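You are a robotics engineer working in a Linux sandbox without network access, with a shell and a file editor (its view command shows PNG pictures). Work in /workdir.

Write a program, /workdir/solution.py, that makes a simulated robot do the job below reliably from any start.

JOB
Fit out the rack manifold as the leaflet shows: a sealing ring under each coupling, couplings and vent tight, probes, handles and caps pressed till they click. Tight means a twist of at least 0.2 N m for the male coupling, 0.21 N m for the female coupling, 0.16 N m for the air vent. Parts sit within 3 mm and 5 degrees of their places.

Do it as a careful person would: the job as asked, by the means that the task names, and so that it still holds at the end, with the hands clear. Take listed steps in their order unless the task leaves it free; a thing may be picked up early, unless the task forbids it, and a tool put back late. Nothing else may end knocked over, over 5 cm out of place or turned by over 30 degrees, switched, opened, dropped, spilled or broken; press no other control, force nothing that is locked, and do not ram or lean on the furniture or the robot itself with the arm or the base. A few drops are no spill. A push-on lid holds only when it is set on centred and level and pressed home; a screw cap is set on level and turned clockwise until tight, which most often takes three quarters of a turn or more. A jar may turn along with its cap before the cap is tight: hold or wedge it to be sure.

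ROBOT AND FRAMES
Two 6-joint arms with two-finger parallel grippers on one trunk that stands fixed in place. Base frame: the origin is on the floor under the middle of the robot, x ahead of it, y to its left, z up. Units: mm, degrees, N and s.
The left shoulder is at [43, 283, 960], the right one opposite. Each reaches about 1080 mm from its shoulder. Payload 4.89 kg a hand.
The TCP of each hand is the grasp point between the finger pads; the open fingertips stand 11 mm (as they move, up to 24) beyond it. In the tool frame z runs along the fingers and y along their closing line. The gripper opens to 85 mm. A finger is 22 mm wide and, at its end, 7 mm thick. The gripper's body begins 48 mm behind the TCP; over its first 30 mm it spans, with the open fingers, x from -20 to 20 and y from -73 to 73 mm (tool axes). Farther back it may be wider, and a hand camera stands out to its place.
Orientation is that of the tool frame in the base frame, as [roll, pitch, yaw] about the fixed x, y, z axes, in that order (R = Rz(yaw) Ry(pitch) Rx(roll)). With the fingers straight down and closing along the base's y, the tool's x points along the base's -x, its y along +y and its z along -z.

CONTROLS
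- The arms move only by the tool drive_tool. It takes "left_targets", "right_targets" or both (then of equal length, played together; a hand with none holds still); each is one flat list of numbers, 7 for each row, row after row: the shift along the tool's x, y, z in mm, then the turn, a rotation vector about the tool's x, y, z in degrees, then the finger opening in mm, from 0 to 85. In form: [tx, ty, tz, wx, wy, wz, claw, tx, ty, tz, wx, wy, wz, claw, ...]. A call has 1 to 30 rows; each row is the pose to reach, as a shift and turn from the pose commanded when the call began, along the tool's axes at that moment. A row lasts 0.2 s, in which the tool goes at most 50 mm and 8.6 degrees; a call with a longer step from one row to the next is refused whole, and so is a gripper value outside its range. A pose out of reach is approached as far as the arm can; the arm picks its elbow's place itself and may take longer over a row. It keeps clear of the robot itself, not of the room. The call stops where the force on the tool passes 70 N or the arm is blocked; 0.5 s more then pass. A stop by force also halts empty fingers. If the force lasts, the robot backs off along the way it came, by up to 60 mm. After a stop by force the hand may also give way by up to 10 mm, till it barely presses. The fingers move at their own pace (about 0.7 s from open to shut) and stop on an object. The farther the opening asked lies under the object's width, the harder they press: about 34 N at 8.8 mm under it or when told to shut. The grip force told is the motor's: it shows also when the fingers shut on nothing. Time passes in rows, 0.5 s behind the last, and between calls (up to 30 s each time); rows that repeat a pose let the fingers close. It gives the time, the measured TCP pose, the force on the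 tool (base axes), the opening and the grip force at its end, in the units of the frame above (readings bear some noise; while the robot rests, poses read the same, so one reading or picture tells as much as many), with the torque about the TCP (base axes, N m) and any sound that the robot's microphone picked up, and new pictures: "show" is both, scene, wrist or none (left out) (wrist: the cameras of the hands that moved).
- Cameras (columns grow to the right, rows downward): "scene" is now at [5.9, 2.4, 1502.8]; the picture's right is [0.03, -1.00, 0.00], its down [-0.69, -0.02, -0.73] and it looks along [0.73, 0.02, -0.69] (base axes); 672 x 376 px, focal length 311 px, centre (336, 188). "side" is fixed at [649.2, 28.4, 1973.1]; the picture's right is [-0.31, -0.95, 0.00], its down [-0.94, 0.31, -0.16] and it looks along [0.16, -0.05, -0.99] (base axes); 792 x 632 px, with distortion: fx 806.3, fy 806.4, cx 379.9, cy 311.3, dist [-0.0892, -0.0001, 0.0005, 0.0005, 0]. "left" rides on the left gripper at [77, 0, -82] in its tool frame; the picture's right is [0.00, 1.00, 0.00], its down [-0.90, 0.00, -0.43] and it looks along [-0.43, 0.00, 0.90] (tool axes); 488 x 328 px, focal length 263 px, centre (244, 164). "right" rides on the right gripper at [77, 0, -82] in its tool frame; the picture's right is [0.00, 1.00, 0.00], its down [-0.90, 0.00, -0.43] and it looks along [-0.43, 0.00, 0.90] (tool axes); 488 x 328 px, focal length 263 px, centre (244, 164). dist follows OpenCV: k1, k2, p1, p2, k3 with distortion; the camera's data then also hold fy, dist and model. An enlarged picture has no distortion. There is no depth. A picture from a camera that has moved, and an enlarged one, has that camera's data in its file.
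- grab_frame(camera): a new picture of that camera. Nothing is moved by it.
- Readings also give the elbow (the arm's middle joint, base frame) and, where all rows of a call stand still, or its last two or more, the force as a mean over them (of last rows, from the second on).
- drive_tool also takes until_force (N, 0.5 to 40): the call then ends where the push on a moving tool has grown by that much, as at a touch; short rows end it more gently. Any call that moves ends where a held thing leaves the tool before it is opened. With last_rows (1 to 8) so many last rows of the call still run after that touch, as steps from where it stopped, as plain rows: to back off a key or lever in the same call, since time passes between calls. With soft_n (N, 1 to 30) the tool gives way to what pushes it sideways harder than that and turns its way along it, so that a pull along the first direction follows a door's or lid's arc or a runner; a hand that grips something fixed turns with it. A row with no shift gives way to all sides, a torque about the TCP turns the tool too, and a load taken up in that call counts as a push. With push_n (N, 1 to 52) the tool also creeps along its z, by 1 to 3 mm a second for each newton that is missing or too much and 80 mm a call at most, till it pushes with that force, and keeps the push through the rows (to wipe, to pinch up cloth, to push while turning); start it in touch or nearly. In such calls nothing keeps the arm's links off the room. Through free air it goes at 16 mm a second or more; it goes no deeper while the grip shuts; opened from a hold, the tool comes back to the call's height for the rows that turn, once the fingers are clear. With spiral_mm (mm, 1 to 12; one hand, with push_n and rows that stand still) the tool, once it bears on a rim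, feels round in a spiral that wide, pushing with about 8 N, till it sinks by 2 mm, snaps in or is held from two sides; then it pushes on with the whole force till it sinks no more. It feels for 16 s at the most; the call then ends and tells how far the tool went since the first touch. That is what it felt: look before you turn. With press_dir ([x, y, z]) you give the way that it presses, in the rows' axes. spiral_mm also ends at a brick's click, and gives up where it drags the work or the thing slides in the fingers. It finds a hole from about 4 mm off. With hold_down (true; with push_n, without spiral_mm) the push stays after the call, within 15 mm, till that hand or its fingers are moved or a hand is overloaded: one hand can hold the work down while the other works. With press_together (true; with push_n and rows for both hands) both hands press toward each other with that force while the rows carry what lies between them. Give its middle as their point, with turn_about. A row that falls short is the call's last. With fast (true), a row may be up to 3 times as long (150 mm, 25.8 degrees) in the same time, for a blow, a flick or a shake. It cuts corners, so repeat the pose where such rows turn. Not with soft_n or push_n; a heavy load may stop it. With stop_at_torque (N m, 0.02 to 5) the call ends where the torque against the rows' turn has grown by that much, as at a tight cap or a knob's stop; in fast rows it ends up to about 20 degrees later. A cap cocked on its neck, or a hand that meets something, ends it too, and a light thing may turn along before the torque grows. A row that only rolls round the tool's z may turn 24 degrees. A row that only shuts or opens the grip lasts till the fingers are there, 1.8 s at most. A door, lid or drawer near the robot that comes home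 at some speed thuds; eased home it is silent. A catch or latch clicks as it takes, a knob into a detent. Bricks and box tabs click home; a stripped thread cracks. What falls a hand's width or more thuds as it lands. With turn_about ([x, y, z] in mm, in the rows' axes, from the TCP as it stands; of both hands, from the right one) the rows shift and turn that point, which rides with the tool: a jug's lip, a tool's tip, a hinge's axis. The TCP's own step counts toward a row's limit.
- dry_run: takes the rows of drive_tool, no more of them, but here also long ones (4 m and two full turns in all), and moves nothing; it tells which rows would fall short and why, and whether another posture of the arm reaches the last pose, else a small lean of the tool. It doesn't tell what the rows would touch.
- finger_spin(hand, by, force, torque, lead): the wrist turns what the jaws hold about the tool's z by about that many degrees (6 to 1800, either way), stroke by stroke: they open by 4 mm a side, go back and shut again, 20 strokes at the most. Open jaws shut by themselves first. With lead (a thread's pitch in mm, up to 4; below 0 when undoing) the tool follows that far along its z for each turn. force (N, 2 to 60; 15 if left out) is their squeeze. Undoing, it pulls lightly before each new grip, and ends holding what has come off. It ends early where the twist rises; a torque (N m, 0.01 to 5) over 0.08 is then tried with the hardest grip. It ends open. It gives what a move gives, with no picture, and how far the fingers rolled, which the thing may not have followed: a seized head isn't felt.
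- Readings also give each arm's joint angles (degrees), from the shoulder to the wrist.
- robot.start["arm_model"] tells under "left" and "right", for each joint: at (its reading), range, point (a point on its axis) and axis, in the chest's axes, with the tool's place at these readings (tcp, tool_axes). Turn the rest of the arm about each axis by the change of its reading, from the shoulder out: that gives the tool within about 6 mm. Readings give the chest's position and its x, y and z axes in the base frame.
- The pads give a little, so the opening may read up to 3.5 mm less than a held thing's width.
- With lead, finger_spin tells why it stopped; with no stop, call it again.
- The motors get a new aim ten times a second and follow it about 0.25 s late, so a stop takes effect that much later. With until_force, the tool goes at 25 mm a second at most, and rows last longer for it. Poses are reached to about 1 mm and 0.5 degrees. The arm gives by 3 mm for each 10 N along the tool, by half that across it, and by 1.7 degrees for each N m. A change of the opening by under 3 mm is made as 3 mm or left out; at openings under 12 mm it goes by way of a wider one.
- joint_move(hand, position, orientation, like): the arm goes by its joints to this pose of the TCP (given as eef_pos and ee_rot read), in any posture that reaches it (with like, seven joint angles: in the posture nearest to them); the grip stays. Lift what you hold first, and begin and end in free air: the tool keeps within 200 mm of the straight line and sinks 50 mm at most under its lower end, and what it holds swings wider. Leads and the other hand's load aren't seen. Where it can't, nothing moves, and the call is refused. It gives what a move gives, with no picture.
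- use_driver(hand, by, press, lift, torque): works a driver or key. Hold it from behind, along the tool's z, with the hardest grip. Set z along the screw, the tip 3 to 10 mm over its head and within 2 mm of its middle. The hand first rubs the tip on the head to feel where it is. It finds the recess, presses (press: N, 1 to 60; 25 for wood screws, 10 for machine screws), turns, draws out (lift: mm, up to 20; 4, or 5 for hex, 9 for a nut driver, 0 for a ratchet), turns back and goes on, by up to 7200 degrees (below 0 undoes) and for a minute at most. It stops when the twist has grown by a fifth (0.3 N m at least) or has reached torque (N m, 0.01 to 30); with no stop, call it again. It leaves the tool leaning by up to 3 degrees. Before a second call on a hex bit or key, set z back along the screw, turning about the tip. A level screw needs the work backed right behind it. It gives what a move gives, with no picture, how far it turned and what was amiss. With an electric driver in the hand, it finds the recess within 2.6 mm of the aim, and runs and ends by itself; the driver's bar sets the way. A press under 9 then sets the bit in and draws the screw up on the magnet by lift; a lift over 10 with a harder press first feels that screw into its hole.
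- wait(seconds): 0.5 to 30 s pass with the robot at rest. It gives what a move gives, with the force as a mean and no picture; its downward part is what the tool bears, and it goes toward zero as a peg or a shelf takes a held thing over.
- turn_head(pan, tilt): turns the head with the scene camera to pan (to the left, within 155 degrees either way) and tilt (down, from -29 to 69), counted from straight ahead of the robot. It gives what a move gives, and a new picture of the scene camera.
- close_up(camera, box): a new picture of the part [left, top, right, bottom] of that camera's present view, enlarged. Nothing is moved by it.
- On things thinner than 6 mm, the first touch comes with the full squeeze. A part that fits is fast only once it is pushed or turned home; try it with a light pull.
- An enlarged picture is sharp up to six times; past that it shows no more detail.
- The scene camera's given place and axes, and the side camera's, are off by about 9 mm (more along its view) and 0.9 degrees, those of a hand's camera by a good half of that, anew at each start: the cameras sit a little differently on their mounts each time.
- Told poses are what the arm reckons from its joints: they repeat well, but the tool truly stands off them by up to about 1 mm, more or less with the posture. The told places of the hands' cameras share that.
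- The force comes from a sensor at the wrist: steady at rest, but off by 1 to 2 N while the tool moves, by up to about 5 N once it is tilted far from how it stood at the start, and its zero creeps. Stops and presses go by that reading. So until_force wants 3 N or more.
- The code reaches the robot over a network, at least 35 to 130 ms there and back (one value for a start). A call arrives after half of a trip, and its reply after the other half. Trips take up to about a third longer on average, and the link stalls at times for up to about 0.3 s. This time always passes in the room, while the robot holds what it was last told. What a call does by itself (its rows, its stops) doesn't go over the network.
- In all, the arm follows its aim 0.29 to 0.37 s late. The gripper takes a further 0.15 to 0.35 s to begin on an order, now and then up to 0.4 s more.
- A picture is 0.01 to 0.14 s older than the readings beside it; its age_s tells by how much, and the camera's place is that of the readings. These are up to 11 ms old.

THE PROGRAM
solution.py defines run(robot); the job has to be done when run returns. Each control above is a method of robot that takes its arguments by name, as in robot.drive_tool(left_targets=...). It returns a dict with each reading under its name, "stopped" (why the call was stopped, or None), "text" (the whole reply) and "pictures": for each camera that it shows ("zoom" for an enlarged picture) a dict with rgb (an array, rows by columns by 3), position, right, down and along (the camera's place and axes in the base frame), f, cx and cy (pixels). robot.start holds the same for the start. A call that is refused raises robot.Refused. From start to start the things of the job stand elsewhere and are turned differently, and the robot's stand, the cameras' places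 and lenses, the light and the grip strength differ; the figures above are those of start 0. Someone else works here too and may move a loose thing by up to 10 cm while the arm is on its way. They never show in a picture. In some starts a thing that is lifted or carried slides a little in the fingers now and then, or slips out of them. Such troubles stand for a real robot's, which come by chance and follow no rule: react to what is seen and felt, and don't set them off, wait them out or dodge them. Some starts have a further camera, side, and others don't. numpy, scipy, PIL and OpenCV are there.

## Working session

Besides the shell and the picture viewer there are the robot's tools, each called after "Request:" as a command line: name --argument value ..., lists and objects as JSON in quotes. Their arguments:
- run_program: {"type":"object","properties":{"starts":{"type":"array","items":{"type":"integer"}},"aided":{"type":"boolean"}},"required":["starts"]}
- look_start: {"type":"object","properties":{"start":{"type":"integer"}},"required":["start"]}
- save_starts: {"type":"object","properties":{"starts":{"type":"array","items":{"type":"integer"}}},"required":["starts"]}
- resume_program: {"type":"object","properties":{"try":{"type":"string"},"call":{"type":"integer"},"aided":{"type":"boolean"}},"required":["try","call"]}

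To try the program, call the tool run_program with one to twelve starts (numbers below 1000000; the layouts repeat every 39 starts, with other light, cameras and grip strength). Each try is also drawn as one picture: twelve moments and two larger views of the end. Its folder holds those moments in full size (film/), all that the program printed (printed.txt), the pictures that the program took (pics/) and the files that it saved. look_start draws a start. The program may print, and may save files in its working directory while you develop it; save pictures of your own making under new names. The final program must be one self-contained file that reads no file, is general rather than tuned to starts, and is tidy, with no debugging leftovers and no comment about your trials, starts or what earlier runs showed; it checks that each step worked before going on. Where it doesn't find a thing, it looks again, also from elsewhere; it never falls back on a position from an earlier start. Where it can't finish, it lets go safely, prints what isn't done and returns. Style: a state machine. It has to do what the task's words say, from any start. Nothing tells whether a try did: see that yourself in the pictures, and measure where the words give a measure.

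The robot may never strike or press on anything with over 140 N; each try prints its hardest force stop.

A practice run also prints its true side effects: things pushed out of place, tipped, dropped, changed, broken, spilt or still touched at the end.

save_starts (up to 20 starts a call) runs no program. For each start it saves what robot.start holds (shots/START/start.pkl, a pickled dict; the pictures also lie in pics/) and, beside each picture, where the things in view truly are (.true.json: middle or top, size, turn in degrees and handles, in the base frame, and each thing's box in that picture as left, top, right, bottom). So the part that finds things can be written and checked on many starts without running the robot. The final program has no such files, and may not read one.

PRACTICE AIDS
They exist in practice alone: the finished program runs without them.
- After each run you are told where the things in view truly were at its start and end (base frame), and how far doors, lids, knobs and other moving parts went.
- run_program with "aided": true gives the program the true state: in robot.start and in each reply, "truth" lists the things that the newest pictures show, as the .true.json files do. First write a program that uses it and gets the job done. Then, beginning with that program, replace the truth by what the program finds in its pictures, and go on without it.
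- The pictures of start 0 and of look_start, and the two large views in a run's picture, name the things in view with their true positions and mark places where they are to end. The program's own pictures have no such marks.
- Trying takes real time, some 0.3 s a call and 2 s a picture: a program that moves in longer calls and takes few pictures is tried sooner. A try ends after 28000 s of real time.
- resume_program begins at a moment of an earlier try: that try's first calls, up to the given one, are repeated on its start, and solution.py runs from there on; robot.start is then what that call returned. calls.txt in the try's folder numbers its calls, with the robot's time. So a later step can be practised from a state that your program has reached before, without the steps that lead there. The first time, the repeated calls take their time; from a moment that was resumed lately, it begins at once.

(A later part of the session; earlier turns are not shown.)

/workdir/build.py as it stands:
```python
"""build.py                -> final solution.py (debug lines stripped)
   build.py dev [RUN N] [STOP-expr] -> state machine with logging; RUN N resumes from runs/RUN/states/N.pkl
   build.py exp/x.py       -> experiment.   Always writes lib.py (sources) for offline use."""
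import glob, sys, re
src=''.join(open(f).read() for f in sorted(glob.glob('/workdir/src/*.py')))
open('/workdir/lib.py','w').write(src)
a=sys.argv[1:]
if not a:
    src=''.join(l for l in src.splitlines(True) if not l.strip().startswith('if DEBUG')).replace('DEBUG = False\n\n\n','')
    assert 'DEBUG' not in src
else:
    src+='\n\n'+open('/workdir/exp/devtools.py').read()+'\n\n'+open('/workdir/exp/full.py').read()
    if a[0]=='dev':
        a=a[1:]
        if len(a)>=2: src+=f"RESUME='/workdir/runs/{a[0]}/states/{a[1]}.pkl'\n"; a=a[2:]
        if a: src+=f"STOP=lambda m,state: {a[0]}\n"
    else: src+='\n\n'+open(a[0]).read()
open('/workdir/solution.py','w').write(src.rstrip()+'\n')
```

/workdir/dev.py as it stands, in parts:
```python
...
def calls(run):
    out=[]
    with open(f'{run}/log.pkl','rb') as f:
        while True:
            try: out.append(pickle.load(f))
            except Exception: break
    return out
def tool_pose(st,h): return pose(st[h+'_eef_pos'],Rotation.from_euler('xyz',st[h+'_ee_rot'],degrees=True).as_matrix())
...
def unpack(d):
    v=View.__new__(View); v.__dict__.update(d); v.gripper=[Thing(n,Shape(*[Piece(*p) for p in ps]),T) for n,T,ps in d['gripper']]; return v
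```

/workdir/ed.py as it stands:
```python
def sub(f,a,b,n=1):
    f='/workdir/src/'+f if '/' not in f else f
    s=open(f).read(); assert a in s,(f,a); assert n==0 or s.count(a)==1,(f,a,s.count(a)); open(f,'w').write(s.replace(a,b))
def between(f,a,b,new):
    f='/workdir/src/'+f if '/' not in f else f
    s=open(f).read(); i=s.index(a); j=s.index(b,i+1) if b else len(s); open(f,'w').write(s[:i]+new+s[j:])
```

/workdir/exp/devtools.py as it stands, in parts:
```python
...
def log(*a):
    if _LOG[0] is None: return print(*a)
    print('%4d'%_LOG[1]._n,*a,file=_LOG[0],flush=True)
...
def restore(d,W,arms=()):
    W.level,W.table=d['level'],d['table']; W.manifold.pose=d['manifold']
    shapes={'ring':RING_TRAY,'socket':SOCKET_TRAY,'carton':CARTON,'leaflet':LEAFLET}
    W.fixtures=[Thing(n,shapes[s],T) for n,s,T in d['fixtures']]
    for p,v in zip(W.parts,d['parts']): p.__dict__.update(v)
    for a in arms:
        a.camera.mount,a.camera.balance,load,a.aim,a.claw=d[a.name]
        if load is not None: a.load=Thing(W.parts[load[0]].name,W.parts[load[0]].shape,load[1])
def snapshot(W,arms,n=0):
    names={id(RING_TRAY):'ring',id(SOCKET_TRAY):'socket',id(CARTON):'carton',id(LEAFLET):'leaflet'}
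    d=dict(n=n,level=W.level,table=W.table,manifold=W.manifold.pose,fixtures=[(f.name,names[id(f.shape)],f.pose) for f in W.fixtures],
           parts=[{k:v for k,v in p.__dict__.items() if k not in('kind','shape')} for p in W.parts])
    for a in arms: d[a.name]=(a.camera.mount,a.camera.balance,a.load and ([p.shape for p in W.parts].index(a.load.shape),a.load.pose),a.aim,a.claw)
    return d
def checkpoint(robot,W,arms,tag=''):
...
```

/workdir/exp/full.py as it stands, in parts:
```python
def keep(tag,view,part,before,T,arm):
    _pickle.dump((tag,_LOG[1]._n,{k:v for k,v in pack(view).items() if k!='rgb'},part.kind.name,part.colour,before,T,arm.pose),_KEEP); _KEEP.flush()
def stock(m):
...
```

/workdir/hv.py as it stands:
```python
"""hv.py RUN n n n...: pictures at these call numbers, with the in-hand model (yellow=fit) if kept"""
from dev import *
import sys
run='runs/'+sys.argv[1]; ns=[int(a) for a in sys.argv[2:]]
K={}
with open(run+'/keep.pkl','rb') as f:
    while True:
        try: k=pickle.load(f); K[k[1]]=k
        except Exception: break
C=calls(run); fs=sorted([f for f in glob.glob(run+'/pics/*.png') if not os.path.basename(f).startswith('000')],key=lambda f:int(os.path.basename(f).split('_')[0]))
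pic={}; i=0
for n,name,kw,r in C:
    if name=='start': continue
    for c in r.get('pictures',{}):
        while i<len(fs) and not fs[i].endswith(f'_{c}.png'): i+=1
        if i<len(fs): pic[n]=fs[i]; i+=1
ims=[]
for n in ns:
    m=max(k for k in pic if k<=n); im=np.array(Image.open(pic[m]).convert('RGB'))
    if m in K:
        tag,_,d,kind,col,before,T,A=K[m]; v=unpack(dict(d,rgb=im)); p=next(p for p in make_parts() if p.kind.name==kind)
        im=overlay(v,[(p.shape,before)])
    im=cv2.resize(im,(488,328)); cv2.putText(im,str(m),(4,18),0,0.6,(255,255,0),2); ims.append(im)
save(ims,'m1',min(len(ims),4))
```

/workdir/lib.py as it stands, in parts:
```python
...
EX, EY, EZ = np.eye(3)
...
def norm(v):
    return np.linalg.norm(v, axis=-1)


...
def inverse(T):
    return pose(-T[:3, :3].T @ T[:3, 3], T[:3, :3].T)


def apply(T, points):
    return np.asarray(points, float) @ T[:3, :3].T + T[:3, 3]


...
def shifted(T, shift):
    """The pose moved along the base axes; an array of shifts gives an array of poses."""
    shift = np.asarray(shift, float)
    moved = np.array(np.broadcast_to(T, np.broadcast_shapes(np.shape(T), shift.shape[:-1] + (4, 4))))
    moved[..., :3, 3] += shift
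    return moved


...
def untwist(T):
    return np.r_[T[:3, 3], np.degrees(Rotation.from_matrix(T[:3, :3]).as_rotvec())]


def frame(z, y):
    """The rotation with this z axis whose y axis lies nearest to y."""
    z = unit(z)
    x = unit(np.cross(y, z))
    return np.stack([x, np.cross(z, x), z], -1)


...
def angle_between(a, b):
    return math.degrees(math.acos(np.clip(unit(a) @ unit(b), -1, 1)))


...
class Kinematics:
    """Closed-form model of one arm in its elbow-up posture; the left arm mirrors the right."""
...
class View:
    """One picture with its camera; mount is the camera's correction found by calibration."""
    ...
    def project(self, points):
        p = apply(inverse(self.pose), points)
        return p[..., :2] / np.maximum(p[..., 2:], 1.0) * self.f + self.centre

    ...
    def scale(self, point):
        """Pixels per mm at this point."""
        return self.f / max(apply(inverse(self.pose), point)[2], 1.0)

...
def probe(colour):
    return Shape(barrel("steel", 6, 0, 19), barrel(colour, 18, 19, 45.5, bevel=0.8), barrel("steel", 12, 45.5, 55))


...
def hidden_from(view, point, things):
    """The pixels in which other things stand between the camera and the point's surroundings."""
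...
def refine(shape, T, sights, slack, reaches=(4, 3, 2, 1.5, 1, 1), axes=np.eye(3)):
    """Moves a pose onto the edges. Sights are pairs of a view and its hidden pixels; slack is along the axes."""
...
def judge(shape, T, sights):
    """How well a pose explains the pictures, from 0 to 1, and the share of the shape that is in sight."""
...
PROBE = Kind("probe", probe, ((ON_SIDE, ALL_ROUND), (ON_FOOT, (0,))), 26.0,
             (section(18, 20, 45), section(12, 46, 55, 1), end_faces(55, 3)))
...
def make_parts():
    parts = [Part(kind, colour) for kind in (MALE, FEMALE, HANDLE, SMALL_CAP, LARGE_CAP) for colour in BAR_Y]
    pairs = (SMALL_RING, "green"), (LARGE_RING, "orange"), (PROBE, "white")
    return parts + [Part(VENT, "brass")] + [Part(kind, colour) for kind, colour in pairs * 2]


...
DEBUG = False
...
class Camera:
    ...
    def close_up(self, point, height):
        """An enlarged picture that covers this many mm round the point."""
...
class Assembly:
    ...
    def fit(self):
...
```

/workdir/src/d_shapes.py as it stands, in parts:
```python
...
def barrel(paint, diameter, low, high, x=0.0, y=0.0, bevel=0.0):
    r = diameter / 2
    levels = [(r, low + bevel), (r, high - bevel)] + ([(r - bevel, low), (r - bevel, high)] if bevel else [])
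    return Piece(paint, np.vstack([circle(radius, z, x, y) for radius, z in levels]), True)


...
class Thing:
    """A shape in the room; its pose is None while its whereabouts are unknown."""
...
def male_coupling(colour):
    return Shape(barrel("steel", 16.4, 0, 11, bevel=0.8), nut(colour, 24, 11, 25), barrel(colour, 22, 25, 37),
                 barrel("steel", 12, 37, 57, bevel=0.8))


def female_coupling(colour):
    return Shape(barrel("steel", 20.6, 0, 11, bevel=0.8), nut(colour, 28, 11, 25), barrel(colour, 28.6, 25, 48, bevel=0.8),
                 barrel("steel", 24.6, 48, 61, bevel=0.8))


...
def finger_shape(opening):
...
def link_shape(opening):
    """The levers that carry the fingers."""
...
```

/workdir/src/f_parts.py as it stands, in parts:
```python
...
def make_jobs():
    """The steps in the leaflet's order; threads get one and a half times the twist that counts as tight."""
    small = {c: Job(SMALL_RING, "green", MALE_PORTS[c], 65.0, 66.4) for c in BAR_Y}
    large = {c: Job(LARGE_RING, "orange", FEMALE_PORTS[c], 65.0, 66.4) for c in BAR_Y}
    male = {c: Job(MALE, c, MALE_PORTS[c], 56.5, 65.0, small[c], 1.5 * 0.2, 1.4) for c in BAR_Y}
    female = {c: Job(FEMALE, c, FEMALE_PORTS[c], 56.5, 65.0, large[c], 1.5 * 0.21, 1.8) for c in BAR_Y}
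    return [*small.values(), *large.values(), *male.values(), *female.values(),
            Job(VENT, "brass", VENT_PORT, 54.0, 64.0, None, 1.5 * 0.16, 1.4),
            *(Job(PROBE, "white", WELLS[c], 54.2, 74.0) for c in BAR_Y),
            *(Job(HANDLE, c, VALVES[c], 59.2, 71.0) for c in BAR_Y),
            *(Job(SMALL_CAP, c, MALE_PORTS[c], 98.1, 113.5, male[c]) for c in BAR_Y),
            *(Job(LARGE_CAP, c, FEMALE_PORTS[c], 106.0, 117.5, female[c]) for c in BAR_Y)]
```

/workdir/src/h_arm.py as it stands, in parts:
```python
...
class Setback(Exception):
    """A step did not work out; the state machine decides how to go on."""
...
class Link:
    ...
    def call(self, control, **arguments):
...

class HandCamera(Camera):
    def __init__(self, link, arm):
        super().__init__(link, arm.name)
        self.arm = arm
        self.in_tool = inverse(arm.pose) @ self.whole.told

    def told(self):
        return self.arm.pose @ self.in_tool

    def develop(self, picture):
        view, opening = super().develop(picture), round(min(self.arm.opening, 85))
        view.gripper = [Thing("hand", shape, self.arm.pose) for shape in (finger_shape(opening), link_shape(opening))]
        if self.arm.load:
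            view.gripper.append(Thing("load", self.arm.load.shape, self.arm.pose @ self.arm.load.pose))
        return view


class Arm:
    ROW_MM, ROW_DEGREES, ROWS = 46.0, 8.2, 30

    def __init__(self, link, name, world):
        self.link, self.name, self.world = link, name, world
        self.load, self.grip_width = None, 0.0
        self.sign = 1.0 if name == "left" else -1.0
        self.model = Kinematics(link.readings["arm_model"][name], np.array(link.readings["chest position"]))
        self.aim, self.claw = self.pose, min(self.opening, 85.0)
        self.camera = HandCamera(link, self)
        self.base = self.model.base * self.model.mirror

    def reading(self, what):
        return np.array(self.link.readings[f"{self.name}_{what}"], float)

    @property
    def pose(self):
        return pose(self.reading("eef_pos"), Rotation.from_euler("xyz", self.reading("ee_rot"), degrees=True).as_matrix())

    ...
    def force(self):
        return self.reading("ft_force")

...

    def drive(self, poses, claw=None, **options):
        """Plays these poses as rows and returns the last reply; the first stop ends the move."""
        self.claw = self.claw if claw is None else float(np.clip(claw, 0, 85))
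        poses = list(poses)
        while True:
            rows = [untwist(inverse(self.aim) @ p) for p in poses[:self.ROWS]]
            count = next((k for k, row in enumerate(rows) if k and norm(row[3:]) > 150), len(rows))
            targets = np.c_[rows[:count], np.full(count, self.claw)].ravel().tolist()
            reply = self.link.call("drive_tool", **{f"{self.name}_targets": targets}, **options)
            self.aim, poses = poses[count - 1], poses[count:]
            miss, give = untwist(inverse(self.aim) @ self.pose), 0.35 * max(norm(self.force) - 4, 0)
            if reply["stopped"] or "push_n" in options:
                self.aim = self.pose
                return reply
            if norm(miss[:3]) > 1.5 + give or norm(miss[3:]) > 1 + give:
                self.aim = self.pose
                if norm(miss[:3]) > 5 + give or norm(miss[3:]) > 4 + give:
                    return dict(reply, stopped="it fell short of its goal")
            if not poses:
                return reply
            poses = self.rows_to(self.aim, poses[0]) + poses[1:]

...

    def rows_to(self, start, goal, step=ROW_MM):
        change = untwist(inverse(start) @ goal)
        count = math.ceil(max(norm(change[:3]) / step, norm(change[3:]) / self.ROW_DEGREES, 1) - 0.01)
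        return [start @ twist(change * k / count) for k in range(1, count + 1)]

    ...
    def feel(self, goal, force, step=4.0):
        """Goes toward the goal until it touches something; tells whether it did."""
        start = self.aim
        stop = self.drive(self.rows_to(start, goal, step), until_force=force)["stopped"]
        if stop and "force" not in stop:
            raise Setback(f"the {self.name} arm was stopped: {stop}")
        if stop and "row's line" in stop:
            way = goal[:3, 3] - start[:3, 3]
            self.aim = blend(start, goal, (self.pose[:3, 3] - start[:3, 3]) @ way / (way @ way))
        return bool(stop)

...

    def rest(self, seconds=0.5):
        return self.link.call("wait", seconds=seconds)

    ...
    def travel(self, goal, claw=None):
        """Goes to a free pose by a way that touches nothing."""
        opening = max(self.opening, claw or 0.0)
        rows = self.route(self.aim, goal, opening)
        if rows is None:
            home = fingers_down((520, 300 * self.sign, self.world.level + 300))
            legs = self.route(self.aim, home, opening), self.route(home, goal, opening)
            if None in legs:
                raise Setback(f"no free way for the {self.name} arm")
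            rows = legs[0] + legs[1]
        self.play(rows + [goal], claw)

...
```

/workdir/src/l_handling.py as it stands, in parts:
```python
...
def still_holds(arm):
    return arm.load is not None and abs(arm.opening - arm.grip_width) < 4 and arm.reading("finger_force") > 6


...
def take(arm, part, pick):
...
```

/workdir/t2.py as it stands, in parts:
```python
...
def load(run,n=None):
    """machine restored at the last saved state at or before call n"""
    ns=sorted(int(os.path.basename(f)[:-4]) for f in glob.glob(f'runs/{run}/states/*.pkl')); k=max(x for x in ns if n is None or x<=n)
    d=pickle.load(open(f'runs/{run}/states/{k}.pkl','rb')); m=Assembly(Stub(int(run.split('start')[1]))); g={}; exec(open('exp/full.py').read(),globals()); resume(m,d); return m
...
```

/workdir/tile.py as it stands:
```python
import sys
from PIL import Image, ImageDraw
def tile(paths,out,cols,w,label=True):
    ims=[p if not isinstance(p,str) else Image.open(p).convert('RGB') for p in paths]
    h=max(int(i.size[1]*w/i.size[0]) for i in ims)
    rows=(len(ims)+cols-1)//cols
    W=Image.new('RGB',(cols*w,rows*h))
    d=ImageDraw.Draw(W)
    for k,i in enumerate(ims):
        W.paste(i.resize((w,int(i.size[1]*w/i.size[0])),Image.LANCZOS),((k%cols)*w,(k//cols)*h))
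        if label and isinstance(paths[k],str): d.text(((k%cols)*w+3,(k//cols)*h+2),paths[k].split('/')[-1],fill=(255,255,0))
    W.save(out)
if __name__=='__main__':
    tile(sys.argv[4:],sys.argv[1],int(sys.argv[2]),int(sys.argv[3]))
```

```bash
cd /workdir && grep -h "fixtures" runs/019_start*/debug.txt | sed 's/array//g' | cut -c1-250 | awk '!s[substr($0,6,60)]++' | head -9; python3 - <<'E'
import json,glob,numpy as np
for s in (0,6,8,15):
    seen={}
    for f in glob.glob(f'/workdir/shots/{s}/pics/*.true.json'):
        d=json.load(open(f)); d=d if isinstance(d,list) else d.get('things',d)
        for t in d:
            if 'ring' in t['name']: seen[(t['name'],tuple(t['centre']))]=t['yaw']
    print(s,[(k[0][:5],k[1][:2],v) for k,v in seen.items()])
E
```

```text
 126   fixtures [('tray', ([754., 334.]), 6), ('tray', ([ 776., -258.]), 0), ('carton', ([951., 519.]), -4), ('carton', ([781., 529.]), 3), ('carton', ([ 950., -518.]), 5), ('carton', ([ 780., -527.]), -2), ('leaflet', ([1000.,  -39.]), -4)]
1060   fixtures [('tray', ([755., 331.]), 6), ('tray', ([ 775., -258.]), 0), ('carton', ([951., 519.]), -4), ('carton', ([ 780., -527.]), -2), ('carton', ([781., 529.]), 3), ('carton', ([ 950., -518.]), 5), ('leaflet', ([1000.,  -39.]), -3)]
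1138   fixtures [('tray', ([755., 330.]), 6), ('tray', ([ 775., -258.]), 0), ('carton', ([951., 519.]), -4), ('carton', ([ 949., -504.]), 5), ('carton', ([781., 529.]), 3), ('carton', ([ 780., -514.]), -2), ('leaflet', ([1000.,  -39.]), -3)]
1408   fixtures [('tray', ([755., 334.]), 6), ('tray', ([ 775., -258.]), 0), ('carton', ([ 949., -518.]), 5), ('carton', ([951., 520.]), -4), ('carton', ([ 780., -527.]), -2), ('carton', ([781., 530.]), 3), ('leaflet', ([1000.,  -39.]), -3)]
1495   fixtures [('tray', ([755., 331.]), 6), ('tray', ([ 779., -258.]), 0), ('carton', ([951., 519.]), -4), ('carton', ([ 780., -527.]), -2), ('carton', ([781., 529.]), 3), ('carton', ([ 949., -505.]), 5), ('leaflet', ([1000.,  -39.]), -3)]
1610   fixtures [('tray', ([755., 331.]), 6), ('tray', ([ 776., -257.]), 0), ('carton', ([951., 519.]), -4), ('carton', ([ 950., -517.]), 5), ('carton', ([ 780., -527.]), -2), ('carton', ([781., 529.]), 3), ('leaflet', ([1000.,  -39.]), -3)]
 123   fixtures [('tray', ([760., 356.]), -8), ('tray', ([ 799., -227.]), 0), ('carton', ([950., 569.]), -4), ('carton', ([780., 579.]), 3), ('carton', ([ 781., -477.]), -2), ('carton', ([ 950., -467.]), 5), ('leaflet', ([1012.,   36.]), 1)]
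 124   fixtures [('tray', ([846., 361.]), -6), ('tray', ([ 850., -228.]), 0), ('carton', ([1000.,  569.]), -4), ('carton', ([832., 579.]), 3), ('carton', ([ 831., -478.]), -2), ('carton', ([1001., -468.]), 5), ('leaflet', ([1052.,  -50.]), 6)]
 297   fixtures [('tray', ([844., 360.]), -6), ('tray', ([ 853., -227.]), 0), ('carton', ([ 831., -478.]), -2), ('carton', ([830., 579.]), 3), ('carton', ([999., 569.]), -4), ('carton', ([1000., -467.]), 5), ('leaflet', ([1052.,  -46.]), 6)]
0 [('small', (701.0, 271.0), -84.0), ('large', (695.0, 326.0), -84.0), ('small', (763.0, 278.0), -84.0), ('large', (756.0, 333.0), -84.0)]
6 [('small', (775.0, 312.0), -96.0), ('large', (781.0, 366.0), -96.0), ('small', (837.0, 305.0), -96.0), ('large', (842.0, 360.0), -96.0)]
8 [('small', (773.0, 199.0), -92.0), ('large', (775.0, 254.0), -92.0), ('small', (835.0, 197.0), -92.0), ('large', (837.0, 252.0), -92.0)]
15 [('small', (689.0, 309.0), -98.0), ('large', (696.0, 364.0), -98.0), ('small', (750.0, 301.0), -98.0), ('large', (758.0, 355.0), -98.0)]
```

View /workdir/shots/6/pics/000_scene.png

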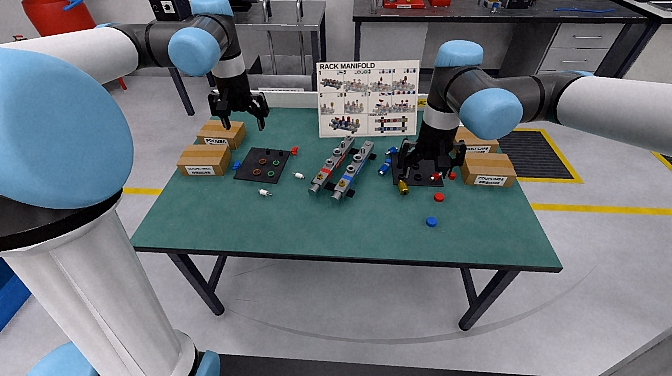

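```bash
cd /workdir && cat > t11.py <<'E'
"""t11.py RUN...: in-hand truth vs model (tool axes)"""
from dev import *
import sys
for run in sys.argv[1:]:
    C={n:r for n,name,kw,r in calls('runs/'+run)}
    with open(f'runs/{run}/keep.pkl','rb') as f:
        while True:
            try: tag,n,d,kind,col,before,T,A=pickle.load(f)
            except Exception: break
            p=next(p for p in make_parts() if p.kind.name==kind); mid=apply(before,p.shape.middle)
            tr=[t for t in C[n].get('truth',[]) if norm(np.array(t['centre'])-mid)<14]
            if not tr: continue
            e=(np.array(tr[0]['centre'])-mid)@A[:3,:3]; fit=(apply(T,p.shape.middle)-mid)@A[:3,:3]
            dt=tr[0]['tilt']-angle_between(before[:3,2],EZ)
            if norm(e)>2.2 or 3<abs(dt)<80: print(run[4:],n,kind,'true',e.round(1),'fit',fit.round(1),'tilt',tr[0]['tilt'],'model %.0f fit %.0f'%(angle_between(before[:3,2],EZ),angle_between(T[:3,2],EZ)),'tool %.0f'%angle_between(A[:3,2],-EZ))
E
python3 t11.py 019_start0 019_start6 019_start8 019_start15 | cut -c1-150 | grep -v "probe\|handle" | head -40
```

```text
start0 358 male coupling true [-2.2 -0.6 -0.9] fit [-0.7 -0.4  0.5] tilt 93 model 93 fit 93 tool 5
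start0 382 male coupling true [ 1.5  0.2 -0.9] fit [-0.1  0.1 -0.4] tilt 94 model 89 fit 92 tool 19
start0 409 male coupling true [-0.1 -0.5  3.6] fit [ 1.8 -0.2  1.8] tilt 3 model 0 fit 1 tool 3
start0 412 male coupling true [-2.  -0.4  2. ] fit [-0.3  0.3  0.3] tilt 4 model 0 fit 1 tool 4
start0 483 male coupling true [-1.5 -0.2  0.8] fit [-0.2 -0.  -0.1] tilt 93 model 90 fit 89 tool 20
start0 633 female coupling true [-0.5  0.1  0.4] fit [-1.   0.6 -1.1] tilt 5 model 0 fit 1 tool 65
start0 692 female coupling true [-1.3 -0.4 -0.6] fit [ 0.5 -0.  -0.2] tilt 6 model 0 fit 1 tool 6
start0 762 female coupling true [-1.  -0.6 -1. ] fit [1.  0.  0.3] tilt 5 model 0 fit 1 tool 6
start8 574 small ring true [-0.4  0.3  1.1] fit [-0.2 -0.3  0.8] tilt 2 model 5 fit 1 tool 5
start8 578 small ring true [0.3 0.4 0.9] fit [ 0.6 -0.4  0.6] tilt 7 model 0 fit 4 tool 0
start8 1185 male coupling true [-2.7 -0.9 -1.6] fit [-0.   0.1 -0.3] tilt 94 model 91 fit 93 tool 21
start8 1212 male coupling true [-1.9  0.3 -2.8] fit [-1.9 -0.9 -0.8] tilt 2 model 0 fit 0 tool 2
start8 1237 male coupling true [-2.  -0.2 -2. ] fit [-0.2 -0.2  0.2] tilt 2 model 0 fit 1 tool 0
start8 1241 male coupling true [-1.8  0.5 -2.1] fit [-1.8 -0.7 -0.8] tilt 2 model 0 fit 2 tool 0
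start8 1270 male coupling true [-1.4  0.5 -2.5] fit [-0.5 -0.7  0.3] tilt 2 model 0 fit 1 tool 0
start8 1668 small cap true [-1.5  0.3 -1.8] fit [-1.8  0.4 -0.5] tilt 0 model 0 fit 1 tool 0
start15 425 male coupling true [ 1.3 -0.1 -1.9] fit [-0.9 -0.1 -1.1] tilt 94 model 93 fit 94 tool 23
start15 456 male coupling true [ 2.1 -0.6  0.7] fit [-0.3 -0.1  0.6] tilt 1 model 0 fit 2 tool 0
start15 491 female coupling true [ 1.2 -1.8 -0.1] fit [-0.4  0.4 -0.3] tilt 6 model 0 fit 0 tool 67
start15 517 female coupling true [-1.3 -0.9 -1. ] fit [ 1.2  0.3 -0. ] tilt 6 model 0 fit 1 tool 6
start15 575 female coupling true [-2.6  0.5 -3.6] fit [-0.6  0.1 -2.1] tilt 2 model 3 fit 4 tool 2
```

```bash
cd /workdir && grep -h "in hand.*female\|grip.*female" runs/019_start0/debug.txt runs/019_start15/debug.txt | cut -c1-150 | head -24; python3 hv.py 019_start0 688 692 758 762
```

```text
 628   grip red female coupling width 28.5 of 28.6 force 28.1 tilt 19 cost 3.7 patch on pad [-2.  0. -6.] F [1.1 2.6 0.8]
 631   in hand red female coupling q 0.45 (0.39) open 28.5 shift 4.5 [-1.19 -0.33 -0.72] axis [-1.54  0.61 -3.74]
 633   in hand red female coupling q 0.35 (0.16) open 28.5 shift 3.0 [-1.    0.6  -1.09] axis [-0.53 -0.13 -1.14]
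 655   grip red female coupling width 28.5 of 28.6 force 33.4 tilt 0 cost 0.3 patch on pad [ 0.   0.  -8.5] F [-0.7  0.3  1.1]
 658   in hand red female coupling q 0.46 (0.42) open 28.5 shift 0.5 [-0.48 -0.17  0.46] axis [ 0.65 -0.12  0.  ]
 662   in hand red female coupling q 0.49 (0.47) open 28.5 shift 0.8 [-0.31 -0.07  1.14] axis [-0.26  0.09  0.  ]
 669   in hand red female coupling q 0.51 (0.41) open 28.5 shift 1.5 [ 0.29 -0.08  0.85] axis [ 0.35 -0.27  0.  ]
 685   grip red female coupling width 28.5 of 28.6 force 26.8 tilt 0 cost 0.3 patch on pad [ 0.   0.  -8.5] F [-0.8  0.5  1.9]
 688   in hand red female coupling q 0.46 (0.47) open 28.5 shift 5.5 [ 0.66 -0.01  0.67] axis [ 6.09 -0.01  0.35]
 692   in hand red female coupling q 0.49 (0.47) open 28.5 shift 1.1 [ 0.52 -0.05 -0.15] axis [ 0.9  -0.03  0.11]
 728   grip blue female coupling width 28.5 of 28.6 force 27.5 tilt 30 cost 3.6 patch on pad [-4.   0.  -4.5] F [0.4 2.6 1.7]
 731   in hand blue female coupling q 0.38 (0.20) open 28.5 shift 1.1 [-0.06  0.69 -0.55] axis [-0.19 -0.32 -0.33]
 733   in hand blue female coupling q 0.36 (0.25) open 28.5 shift 6.6 [-1.05  0.36 -1.36] axis [-3.03 -0.26 -4.71]
 753   grip blue female coupling width 28.5 of 28.6 force 27.6 tilt 0 cost 0.2 patch on pad [ 0.   0.  -8.5] F [1.2 1.  2.1]
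 756   in hand blue female coupling q 0.49 (0.29) open 28.5 shift 5.6 [0.87 0.62 0.82] axis [5.43 0.07 0.27]
 762   in hand blue female coupling q 0.47 (0.44) open 28.5 shift 2.0 [0.97 0.05 0.29] axis [ 0.68 -0.46  0.07]
 486   grip red female coupling width 28.4 of 28.6 force 34.0 tilt 26 cost 3.4 patch on pad [-2.  0. -6.] F [0.7 0.2 0.2]
 489   in hand red female coupling q 0.39 (0.28) open 28.4 shift 4.1 [-1.14  0.57 -0.84] axis [-1.15 -0.39 -2.94]
 491   in hand red female coupling q 0.44 (0.40) open 28.4 shift 1.2 [-0.35  0.41 -0.34] axis [-0.19 -0.01 -0.43]
 510   grip red female coupling width 28.4 of 28.6 force 33.4 tilt 0 cost 0.3 patch on pad [ 0.   0.  -8.5] F [ 0.9 -0.2  0.8]
 513   in hand red female coupling q 0.44 (0.37) open 28.4 shift 6.1 [0.91 0.43 0.85] axis [ 6.01 -0.61  0.29]
 517   in hand red female coupling q 0.46 (0.31) open 28.4 shift 1.8 [ 1.23  0.27 -0.02] axis [ 0.61 -0.28  0.07]
 564   grip red female coupling width 28.4 of 28.6 force 40.3 tilt 0 cost 0.1 patch on pad [ 0.   0.  -8.5] F [ 0.1 -3.5  1.3]
 575   in hand red female coupling q 0.32 (0.26) open 28.4 shift 2.5 [-0.64  0.14 -2.09] axis [ 1.83 -0.52  0.03]
```

View /workdir/pics/m1.png

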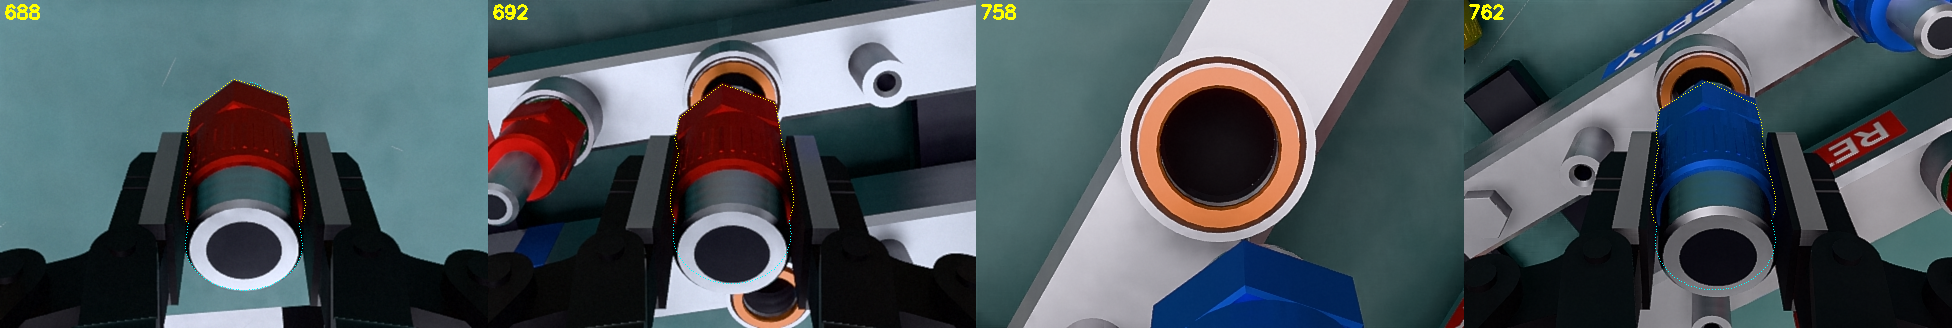

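```bash
cd /workdir && cat > /tmp/e1.py <<'E'
from ed import *
sub('d_shapes.py','''barrel("steel", 12, 37, 57, bevel=0.8))''','''barrel("steel", 12, 37, 57, bevel=0.8), barrel("black", 7, 57, 57.02))''')
sub('d_shapes.py','''barrel("steel", 24.6, 48, 61, bevel=0.8))''','''barrel("steel", 24.6, 48, 61, bevel=1.1), barrel("black", 15.8, 61, 61.02))''')
sub('f_parts.py','FEMALE_PORTS[c], 106.0','FEMALE_PORTS[c], 107.0')
between('h_arm.py','class HandCamera','    def reading(self','''class HandCamera(Camera):
    def __init__(self, link, arm):
        super().__init__(link, arm.name)
        self.arm = arm
        self.in_tool = inverse(arm.pose) @ self.whole.told

    def told(self):
        return self.arm.pose @ self.in_tool

    def develop(self, picture):
        view, opening = super().develop(picture), round(min(self.arm.opening, 85))
        view.told = shifted(view.told, self.arm.offset)
        tool = view.told @ inverse(self.in_tool)
        view.gripper = [Thing("hand", shape, tool) for shape in (finger_shape(opening), link_shape(opening))]
        if self.arm.load:
            view.gripper.append(Thing("load", self.arm.load.shape, tool @ self.arm.load.pose))
        return view


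class Arm:
    """The aim is the commanded pose; the offset brings the arm's own reckoning into line with the other arm's."""

    ROW_MM, ROW_DEGREES, ROWS = 46.0, 8.2, 30
    GIVE = 0.3

    def __init__(self, link, name, world):
        self.link, self.name, self.world = link, name, world
        self.load, self.grip_width, self.offset = None, 0.0, np.zeros(3)
        self.sign = 1.0 if name == "left" else -1.0
        self.model = Kinematics(link.readings["arm_model"][name], np.array(link.readings["chest position"]))
        self.aim, self.claw = self.pose, min(self.opening, 85.0)
        self.camera = HandCamera(link, self)
        self.base = self.model.base * self.model.mirror

''')
sub('h_arm.py','''        return pose(self.reading("eef_pos"), Rotation.from_euler("xyz", self.reading("ee_rot"), degrees=True).as_matrix())''',
'''        rotation = Rotation.from_euler("xyz", self.reading("ee_rot"), degrees=True)
        return pose(self.reading("eef_pos") + self.offset, rotation.as_matrix())''')
between('h_arm.py','    def drive(self','    def rows_to(self','''    def astray(self):
        """Whether the hand's position, and whether its turn, differ from the aim by more than the arm gives."""
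        miss, give = untwist(inverse(self.aim) @ self.pose), self.GIVE * max(norm(self.force) - 3, 0)
        return norm(miss[:3]) > 1.6 + give, norm(miss[3:]) > 1.0 + give

    def drive(self, poses, claw=None, **options):
        """Plays these poses as rows; returns why they were stopped, or None."""
        self.claw = self.claw if claw is None else float(np.clip(claw, 0, 85))
        poses = list(poses)
        while True:
            rows = [untwist(inverse(self.aim) @ p) for p in poses[:self.ROWS]]
            count = next((k for k, row in enumerate(rows) if k and norm(row[3:]) > 150), len(rows))
            targets = np.c_[rows[:count], np.full(count, self.claw)].ravel().tolist()
            stop = self.link.call("drive_tool", **{f"{self.name}_targets": targets}, **options)["stopped"]
            self.aim, poses = poses[count - 1], poses[count:]
            if stop or "push_n" in options:
                self.aim = self.pose if stop else pose(self.pose[:3, 3] - self.GIVE * options["push_n"] * EZ, self.aim[:3, :3])
                return stop
            if any(self.astray()):
                self.rest()
                goal, (shifted_off, turned_off) = self.aim, self.astray()
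                self.aim = pose((self.pose if shifted_off else goal)[:3, 3], (self.pose if turned_off else goal)[:3, :3])
                if len(self.rows_to(self.aim, goal, 15.0)) > 1:
                    return "it fell short of its goal"
            if not poses:
                return None
            poses = self.rows_to(self.aim, poses[0]) + poses[1:]

    def play(self, rows, claw=None):
        """Rows through free air, until the hand rests at the last of them."""
        goal = rows[-1]
        for _ in range(3):
            stop = self.drive(rows + [goal], claw)
            if stop:
                raise (Upset if "force" in stop or "blocked" in stop else Setback)(f"the {self.name} arm was stopped: {stop}")
            if np.allclose(self.aim, goal):
                return
            rows = self.rows_to(self.aim, goal)
        raise Setback(f"the {self.name} arm does not reach its goal")

    def push(self, force, rows=5, **options):
        """Presses straight down with this force."""
        return self.drive([self.aim] * rows, push_n=force, press_dir=(-self.aim[2, :3]).tolist(), **options)

''')
sub('h_arm.py','''        stop = self.drive(self.rows_to(start, goal, step), until_force=force)["stopped"]
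''','''        stop = self.drive(self.rows_to(start, goal, step), until_force=force)
''')
sub('h_arm.py','''        self.play(rows + [goal], claw)''','''        self.play(rows + [goal] * 2, claw)''')
sub('h_arm.py','''    def rest(self, seconds=0.5):
        return self.link.call("wait", seconds=seconds)''','''    def rest(self):
        self.link.call("wait", seconds=0.5)''')
sub('exp/devtools.py',"a.camera.mount,a.camera.balance,load,a.aim,a.claw=d[a.name]","a.camera.mount,a.camera.balance,load,a.aim,a.claw=d[a.name][:5]; a.offset=d[a.name][5] if len(d[a.name])>5 else a.offset") if False else None
import re
f='/workdir/exp/devtools.py'; s=open(f).read()
s=s.replace("a.camera.mount,a.camera.balance,load,a.aim,a.claw=d[a.name]","a.camera.mount,a.camera.balance,load,a.aim,a.claw=d[a.name][:5]; a.offset=d[a.name][5] if len(d[a.name])>5 else a.offset").replace("a.aim,a.claw)\n    return d","a.aim,a.claw,a.offset)\n    return d")
open(f,'w').write(s)
E
python3 /tmp/e1.py 2>&1 | tail -3; cp /tmp/e1.py e_tmp.py && python3 e_tmp.py; rm e_tmp.py; python3 build.py dev; python3 hv.py 019_start0 409 688 631 733
```

```text
Traceback (most recent call last):
  File "/workdir/e_tmp.py", line 2, in <module>
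    sub('d_shapes.py','''barrel("steel", 12, 37, 57, bevel=0.8))''','''barrel("steel", 12, 37, 57, bevel=0.8), barrel("black", 7, 57, 57.02))''')
    ~~~^^^^^^^^^^^^^^^^^^^^^^^^^^^^^^^^^^^^^^^^^^^^^^^^^^^^^^^^^^^^^^^^^^^^^^^^^^^^^^^^^^^^^^^^^^^^^^^^^^^^^^^^^^^^^^^^^^^^^^^^^^^^^^^^^^^^^^^^^^
  File "/workdir/ed.py", line 3, in sub
    s=open(f).read(); assert a in s,(f,a); assert n==0 or s.count(a)==1,(f,a,s.count(a)); open(f,'w').write(s.replace(a,b))
                             ^^^^^^
AssertionError: ('/workdir/src/d_shapes.py', 'barrel("steel", 12, 37, 57, bevel=0.8))')
```

View /workdir/pics/m1.png

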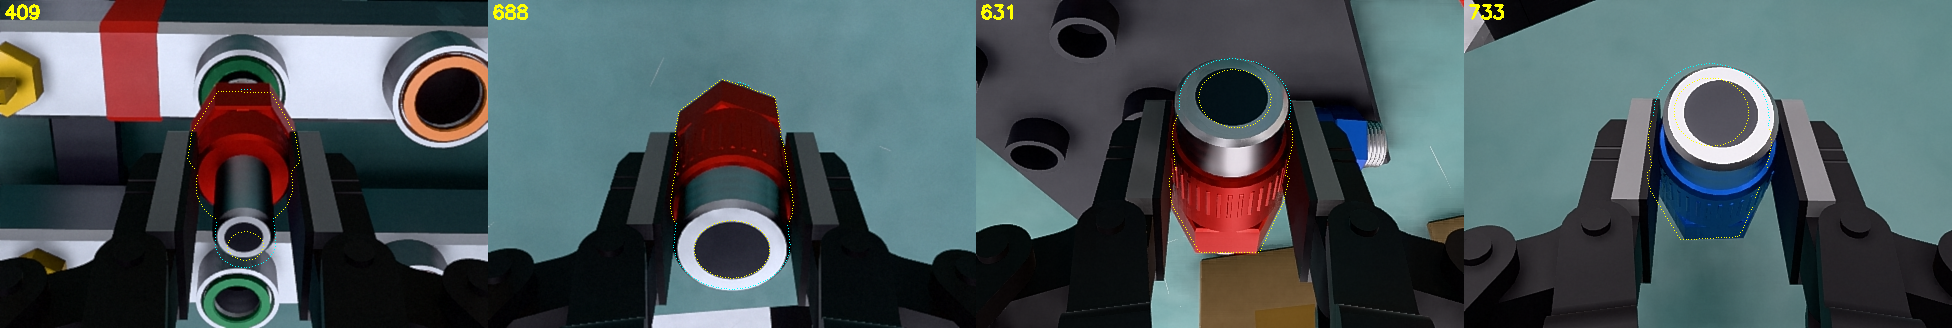

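```bash
cd /workdir && grep -c '"black", 7, 57' src/d_shapes.py; grep -n "def astray\|def push\|def play\|def rest\|GIVE =\|offset" src/h_arm.py | cut -c1-110; grep -n "107.0" src/f_parts.py | cut -c1-80; grep -c "a.offset" exp/devtools.py; grep -n '\["stopped"\]\|r\[.stopped' src/*.py | cut -c1-120
```

```text
1
80:        view.told = shifted(view.told, self.arm.offset)
89:    """The aim is the commanded pose; the offset brings the arm's own reckoning into line with the other ar
92:    GIVE = 0.3
96:        self.load, self.grip_width, self.offset = None, 0.0, np.zeros(3)
109:        return pose(self.reading("eef_pos") + self.offset, rotation.as_matrix())
125:    def astray(self):
153:    def play(self, rows, claw=None):
165:    def push(self, force, rows=5, **options):
229:    def rest(self):
150:            *(Job(LARGE_CAP, c, FEMALE_PORTS[c], 107.0, 117.5, female[c]) fo
2
src/h_arm.py:138:            stop = self.link.call("drive_tool", **{f"{self.name}_targets": targets}, **options)["stoppe
src/m_mounting.py:128:            if DEBUG: log('  spiral', r['stopped'])
src/m_mounting.py:139:        if reply["stopped"]:
src/m_mounting.py:143:    if "torque" not in (reply["stopped"] or ""):
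```

```bash
cd /workdir && cat > e_tmp.py <<'E'
from ed import *
between('l_handling.py','def measure_load','def take(','''def fit_load(part, before, tool, view):
    """The pose of a held part in one picture; it keeps the known pose unless another fits clearly better."""
    sights = [(view, hidden_from(view, apply(before, part.shape.middle), []))]
    closing = tool[:3, 1]
    axes = frame(before[:3, 2], closing) if abs(before[:3, 2] @ closing) < 0.5 else tool[:3, :3]
    shape = probe("steel") if part.kind is PROBE else part.shape
    coaxial = abs(before[:3, 2] @ tool[:3, 2]) > 0.995
    slack = (0.8, 0.5, 3, 0.7, 1.5, 15) if coaxial else (2, 0.5, 2, 1.5, 5, 15)
    near, far = (refine(shape, before, sights, slack, reaches, axes) for reaches in ((1.5, 1.2, 1), (5, 4, 3, 2, 1.5, 1)))
    qualities = [judge(shape, T, sights)[0] for T in (near, far)]
    T = far if qualities[1] > qualities[0] + 0.08 else near
    ends = [(0, 0, 0), (0, 0, part.shape.high[2])]
    shift = norm(view.project(apply(T, ends)) - view.project(apply(before, ends))).max() / view.scale(T[:3, 3])
    if DEBUG: log('  in hand', part.name, 'q %.2f near %.2f far %.2f' % (judge(shape, before, sights)[0], *qualities), 'shift %.1f' % shift, (apply(T, part.shape.middle) - apply(before, part.shape.middle)) @ tool[:3, :3], 'axis', (T[:3, 2] - before[:3, 2]) @ tool[:3, :3] * 57.3); keep('hand', view, part, before, T, tool)
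    return T if max(qualities) > 0.3 and shift > 2.0 else before


def measure_load(arm, part):
    """Looks at the held part and brings its pose in the hand up to date; tells whether it had slid."""
    if not still_holds(arm):
        raise Setback(f"the {part.name} has slipped")
    view = arm.camera.close_up(apply(arm.pose @ arm.load.pose, part.shape.middle), 2 * part.shape.radius + 20)
    tool, before = view.gripper[0].pose, view.gripper.pop().pose
    T = fit_load(part, before, tool, view)
    arm.load.pose = inverse(tool) @ T
    return T is not before


''')
E
python3 e_tmp.py; sed -i 's/part.colour,before,T,arm.pose)/part.colour,before,T,tool)/; s/def keep(tag,view,part,before,T,arm)/def keep(tag,view,part,before,T,tool)/' exp/full.py; python3 build.py dev
cat >> dev.py <<'E'
def picfiles(run):
    """call number -> picture file"""
    fs=sorted([f for f in glob.glob(run+'/pics/*.png') if not os.path.basename(f).startswith('000')],key=lambda f:int(os.path.basename(f).split('_')[0]))
    pic={}; i=0
    for n,name,kw,r in calls(run):
        if name=='start': continue
        for c in r.get('pictures',{}):
            while i<len(fs) and not fs[i].endswith(f'_{c}.png'): i+=1
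            if i<len(fs): pic[n]=fs[i]; i+=1
    return pic
def keeps(run):
    out=[]
    with open(run+'/keep.pkl','rb') as f:
        while True:
            try: out.append(pickle.load(f))
            except Exception: return out
E
cat > t12.py <<'E'
from dev import *
import sys,lib
lib.DEBUG=True; L=[]; lib.log=lambda *a: L.append(' '.join(str(x) for x in a)); lib.keep=lambda *a: None
for run in sys.argv[1:]:
    pic=picfiles('runs/'+run); tot=0
    for tag,n,d,kind,col,before,T,A in keeps('runs/'+run):
        p=next(p for p in make_parts() if p.kind.name==kind and p.colour==col); v=unpack(dict(d,rgb=np.array(Image.open(pic[n]).convert('RGB'))))
        ds=pickle.load(open('shots/0/start.pkl','rb')); it=inverse(tool_pose(ds,'left'))@View(ds['pictures']['left']).told
        tool=v.told@inverse(it); C=tool@inverse(A); before=C@before
        for t in v.gripper: t.pose=C@t.pose
        T=lib.fit_load(p,before,tool,v); tot+=1
        if T is not before: print(run[4:],n,L[-1][9:])
    print(tot)
E
python3 t12.py 019_start0 019_start8 019_start6 019_start15 | cut -c1-150
```

```text
start0 358  red male coupling q 0.30 near 0.29 far 0.80 shift 2.5 [-2.46 -0.07 -0.57] axis [ 0.24 -0.    0.06]
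start0 360  red male coupling q 0.29 near 0.31 far 0.73 shift 2.9 [-3.13 -0.06 -0.58] axis [ 0.11 -0.   -0.04]
start0 631  red female coupling q 0.14 near 0.43 far 0.29 shift 3.1 [-1.71  0.08 -1.27] axis [-0.1   0.2  -0.25]
start0 633  red female coupling q 0.40 near 0.68 far 0.67 shift 2.3 [-1.11 -0.09  0.85] axis [1.54 0.46 3.77]
start0 692  red female coupling q 0.32 near 0.34 far 0.69 shift 6.4 [-2.29 -0.02  0.29] axis [-6.23 -0.25 -0.35]
start0 762  blue female coupling q 0.18 near 0.31 far 0.56 shift 5.9 [-0.11 -0.6  -3.43] axis [-2.72  0.09 -0.2 ]
start0 821  brass air vent q 0.36 near 0.74 far 0.74 shift 3.0 [-0.12  0.85 -0.89] axis [-0.53  1.37 -0.88]
start0 848  brass air vent q 0.24 near 0.59 far 0.60 shift 2.4 [-0.68 -0.29 -1.99] axis [ 1.12 -0.12  0.08]
87
start8 970  white probe q 0.28 near 0.48 far 0.48 shift 2.6 [-1.81  0.07 -0.66] axis [-0.01 -0.01 -1.12]
start8 1185  blue male coupling q 0.36 near 0.60 far 0.65 shift 3.1 [-0.77 -0.04 -1.32] axis [0.97 0.14 2.9 ]
start8 1208  blue male coupling q 0.22 near 0.49 far 0.48 shift 2.1 [-0.68  0.06 -1.55] axis [ 1.68 -0.09  0.02]
start8 1212  blue male coupling q 0.20 near 0.45 far 0.59 shift 5.3 [-0.45  0.18 -4.09] axis [ 0.11 -0.08  0.  ]
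start8 1237  blue male coupling q 0.22 near 0.46 far 0.48 shift 2.5 [-0.65  0.11 -1.99] axis [ 1.11 -0.24  0.01]
start8 1241  blue male coupling q 0.20 near 0.51 far 0.56 shift 3.5 [-0.74 -0.04 -2.47] axis [ 0.48 -0.4   0.  ]
start8 1266  blue male coupling q 0.28 near 0.53 far 0.50 shift 2.1 [-0.92  0.1  -1.17] axis [ 1.65 -0.17  0.02]
start8 1270  blue male coupling q 0.22 near 0.57 far 0.58 shift 2.8 [-0.71 -0.01 -1.93] axis [ 0.48 -0.23  0.  ]
start8 1366  white probe q 0.21 near 0.32 far 0.32 shift 2.1 [-1.2   0.08 -0.33] axis [-0.04  0.05 -2.09]
41
start6 1451  brass air vent q 0.53 near 0.73 far 0.73 shift 4.0 [ 1.03 -0.29  0.96] axis [-3.03 -0.18 -3.3 ]
34
start15 425  blue male coupling q 0.26 near 0.48 far 0.46 shift 2.9 [-0.73 -0.06 -1.04] axis [ 0.96 -0.37  2.88]
start15 491  red female coupling q 0.30 near 0.34 far 0.73 shift 4.4 [ 0.73 -0.44  0.49] axis [1.77 0.59 4.74]
start15 517  red female coupling q 0.28 near 0.36 far 0.67 shift 6.4 [-1.52 -0.18 -0.82] axis [-5.62  0.52 -0.29]
start15 589  red female coupling q 0.25 near 0.45 far 0.38 shift 2.0 [ 0.82 -0.05 -2.03] axis [0.29 1.53 0.02]
23
```

```bash
cd /workdir && sed -i 's/if T is not before: print/if (T is not before and len(sys.argv)>2) or n in (409,412,405): print/' t12.py && python3 t12.py 019_start0 | cut -c1-150; python3 - <<'E'
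from dev import *
for n,name,kw,r in calls('runs/019_start8'):
    if n in range(40,46) or n in range(85,91):
        h='left' if 'left_targets' in kw else 'right'
        if name=='drive_tool': print(n,np.array(kw[h+'_targets'][-7:]),kw.get('until_force'),r[h+'_eef_pos'],r[h+'_ee_rot'],r[h+'_ft_force'],r[h+'_opening'],(r['stopped'] or '')[:18])
E
grep -h "set down" runs/019_start8/debug.txt | cut -c1-120 | head
```

```text
start0 405  red male coupling q 0.42 near 0.53 far 0.51 shift 1.2 [-0.48 -0.2  -0.3 ] axis [1.28 0.21 0.01]
start0 409  red male coupling q 0.36 near 0.65 far 0.65 shift 1.6 [ 0.15 -0.17  2.  ] axis [-1.12 -0.19 -0.04]
start0 412  red male coupling q 0.35 near 0.46 far 0.43 shift 1.2 [-0.59 -0.06 -0.13] axis [ 1.4  -0.12  0.11]
87
41 [ 72.55 -62.22  21.57   0.     0.    14.17   0.  ] None [775.7, -117.0, 860.3] [-180.0, 0.0, -164.9] [0.2, 0.1, 0.5] 0.0 
42 [ 0.  0. 12.  0.  0.  0.  0.] None [775.8, -116.6, 847.6] [-180.0, -0.1, -164.9] [0.5, -0.1, 0.5] 0.0 
43 [ 0.1  -0.1  -0.22 -0.   -0.05  0.05  0.  ] None [775.8, -116.5, 847.9] [-180.0, -0.1, -164.9] [0.3, -0.2, 0.7] 0.0 
44 [-0.08  0.1  20.22  0.    0.05 -0.05  0.  ] 4 [775.8, -116.7, 838.0] [-180.0, -0.1, -164.9] [0.4, -0.5, 0.5] 0.0 stopped in row 13 
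45 [ -0.01   0.   -30.     0.     0.     0.     0.  ] None [775.6, -116.7, 867.8] [-180.0, 0.0, -164.9] [0.7, -0.5, 0.1] 0.0 
85 [ 0.  0. 12.  0.  0.  0.  0.] None [856.8, -111.4, 848.2] [179.8, 0.1, -105.1] [0.1, 0.1, 0.7] 0.0 
86 [ 0.21 -0.41  0.1   0.1   0.05 -0.05  0.  ] None [857.7, -111.7, 847.3] [179.8, 0.1, -105.1] [0.2, 0.5, 0.2] 0.0 
87 [ 0.18  0.07 -0.35  0.1   0.05 -0.05  0.  ] None [857.5, -111.6, 847.6] [-179.7, 0.2, -104.5] [0.4, 0.2, 0.2] 0.0 
88 [ 0.2  -0.04 -0.2  -0.15  0.1   0.25  0.  ] None [857.2, -112.6, 847.8] [179.8, 0.1, -105.1] [0.3, 0.3, -0.3] 0.0 
89 [-0.65  0.41 20.44 -0.05 -0.2  -0.15  0.  ] 4 [857.6, -111.9, 836.6] [179.8, 0.1, -105.1] [0.4, -0.2, 1.0] 0.0 stopped in row 14 
90 [  0.04  -0.01 -30.     0.     0.     0.     0.  ] None [857.0, -112.0, 866.3] [179.8, 0.1, -105.1] [-0.1, -0.1, -0.4] 0.0 
 974   set down white probe True dz 0.2 F [ 0.1 -0.2  1. ] tilt 0 [520.21  20.85 767.21]
1190   set down blue male coupling True dz 3.7 F [-0.5 -0.8  1.8] tilt 68 [ 517.51 -147.16  796.05]
1217   set down blue male coupling True dz -0.0 F [0.4 0.1 1.7] tilt 2 [ 499.02 -139.03  789.73]
1247   set down blue male coupling True dz 0.6 F [ 0.  -0.4  1.3] tilt 2 [ 499.56 -139.03  788.35]
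1306   set down brass air vent True dz 1.2 F [ 0.5  0.5 -0.4] tilt 50 [ 601.82 -107.74  778.23]
1370   set down white probe True dz 0.1 F [1.5 0.7 0.6] tilt 0 [ 480.67 -138.56  765.76]
1484   set down red handle True dz 0.2 F [ 1.9 -0.6  0.6] tilt 0 [520.67  16.72 761.1 ]
1507   set down red handle True dz 1.3 F [ 2.1 -1.7  2.5] tilt 30 [525.99  32.68 764.16]
1579   set down blue handle True dz -0.3 F [ 1.4 -1.1  1.2] tilt 0 [578.39 100.33 766.  ]
1603   set down blue handle True dz 0.9 F [ 0.9 -0.1 -2.8] tilt 30 [573.59  86.52 764.01]
```

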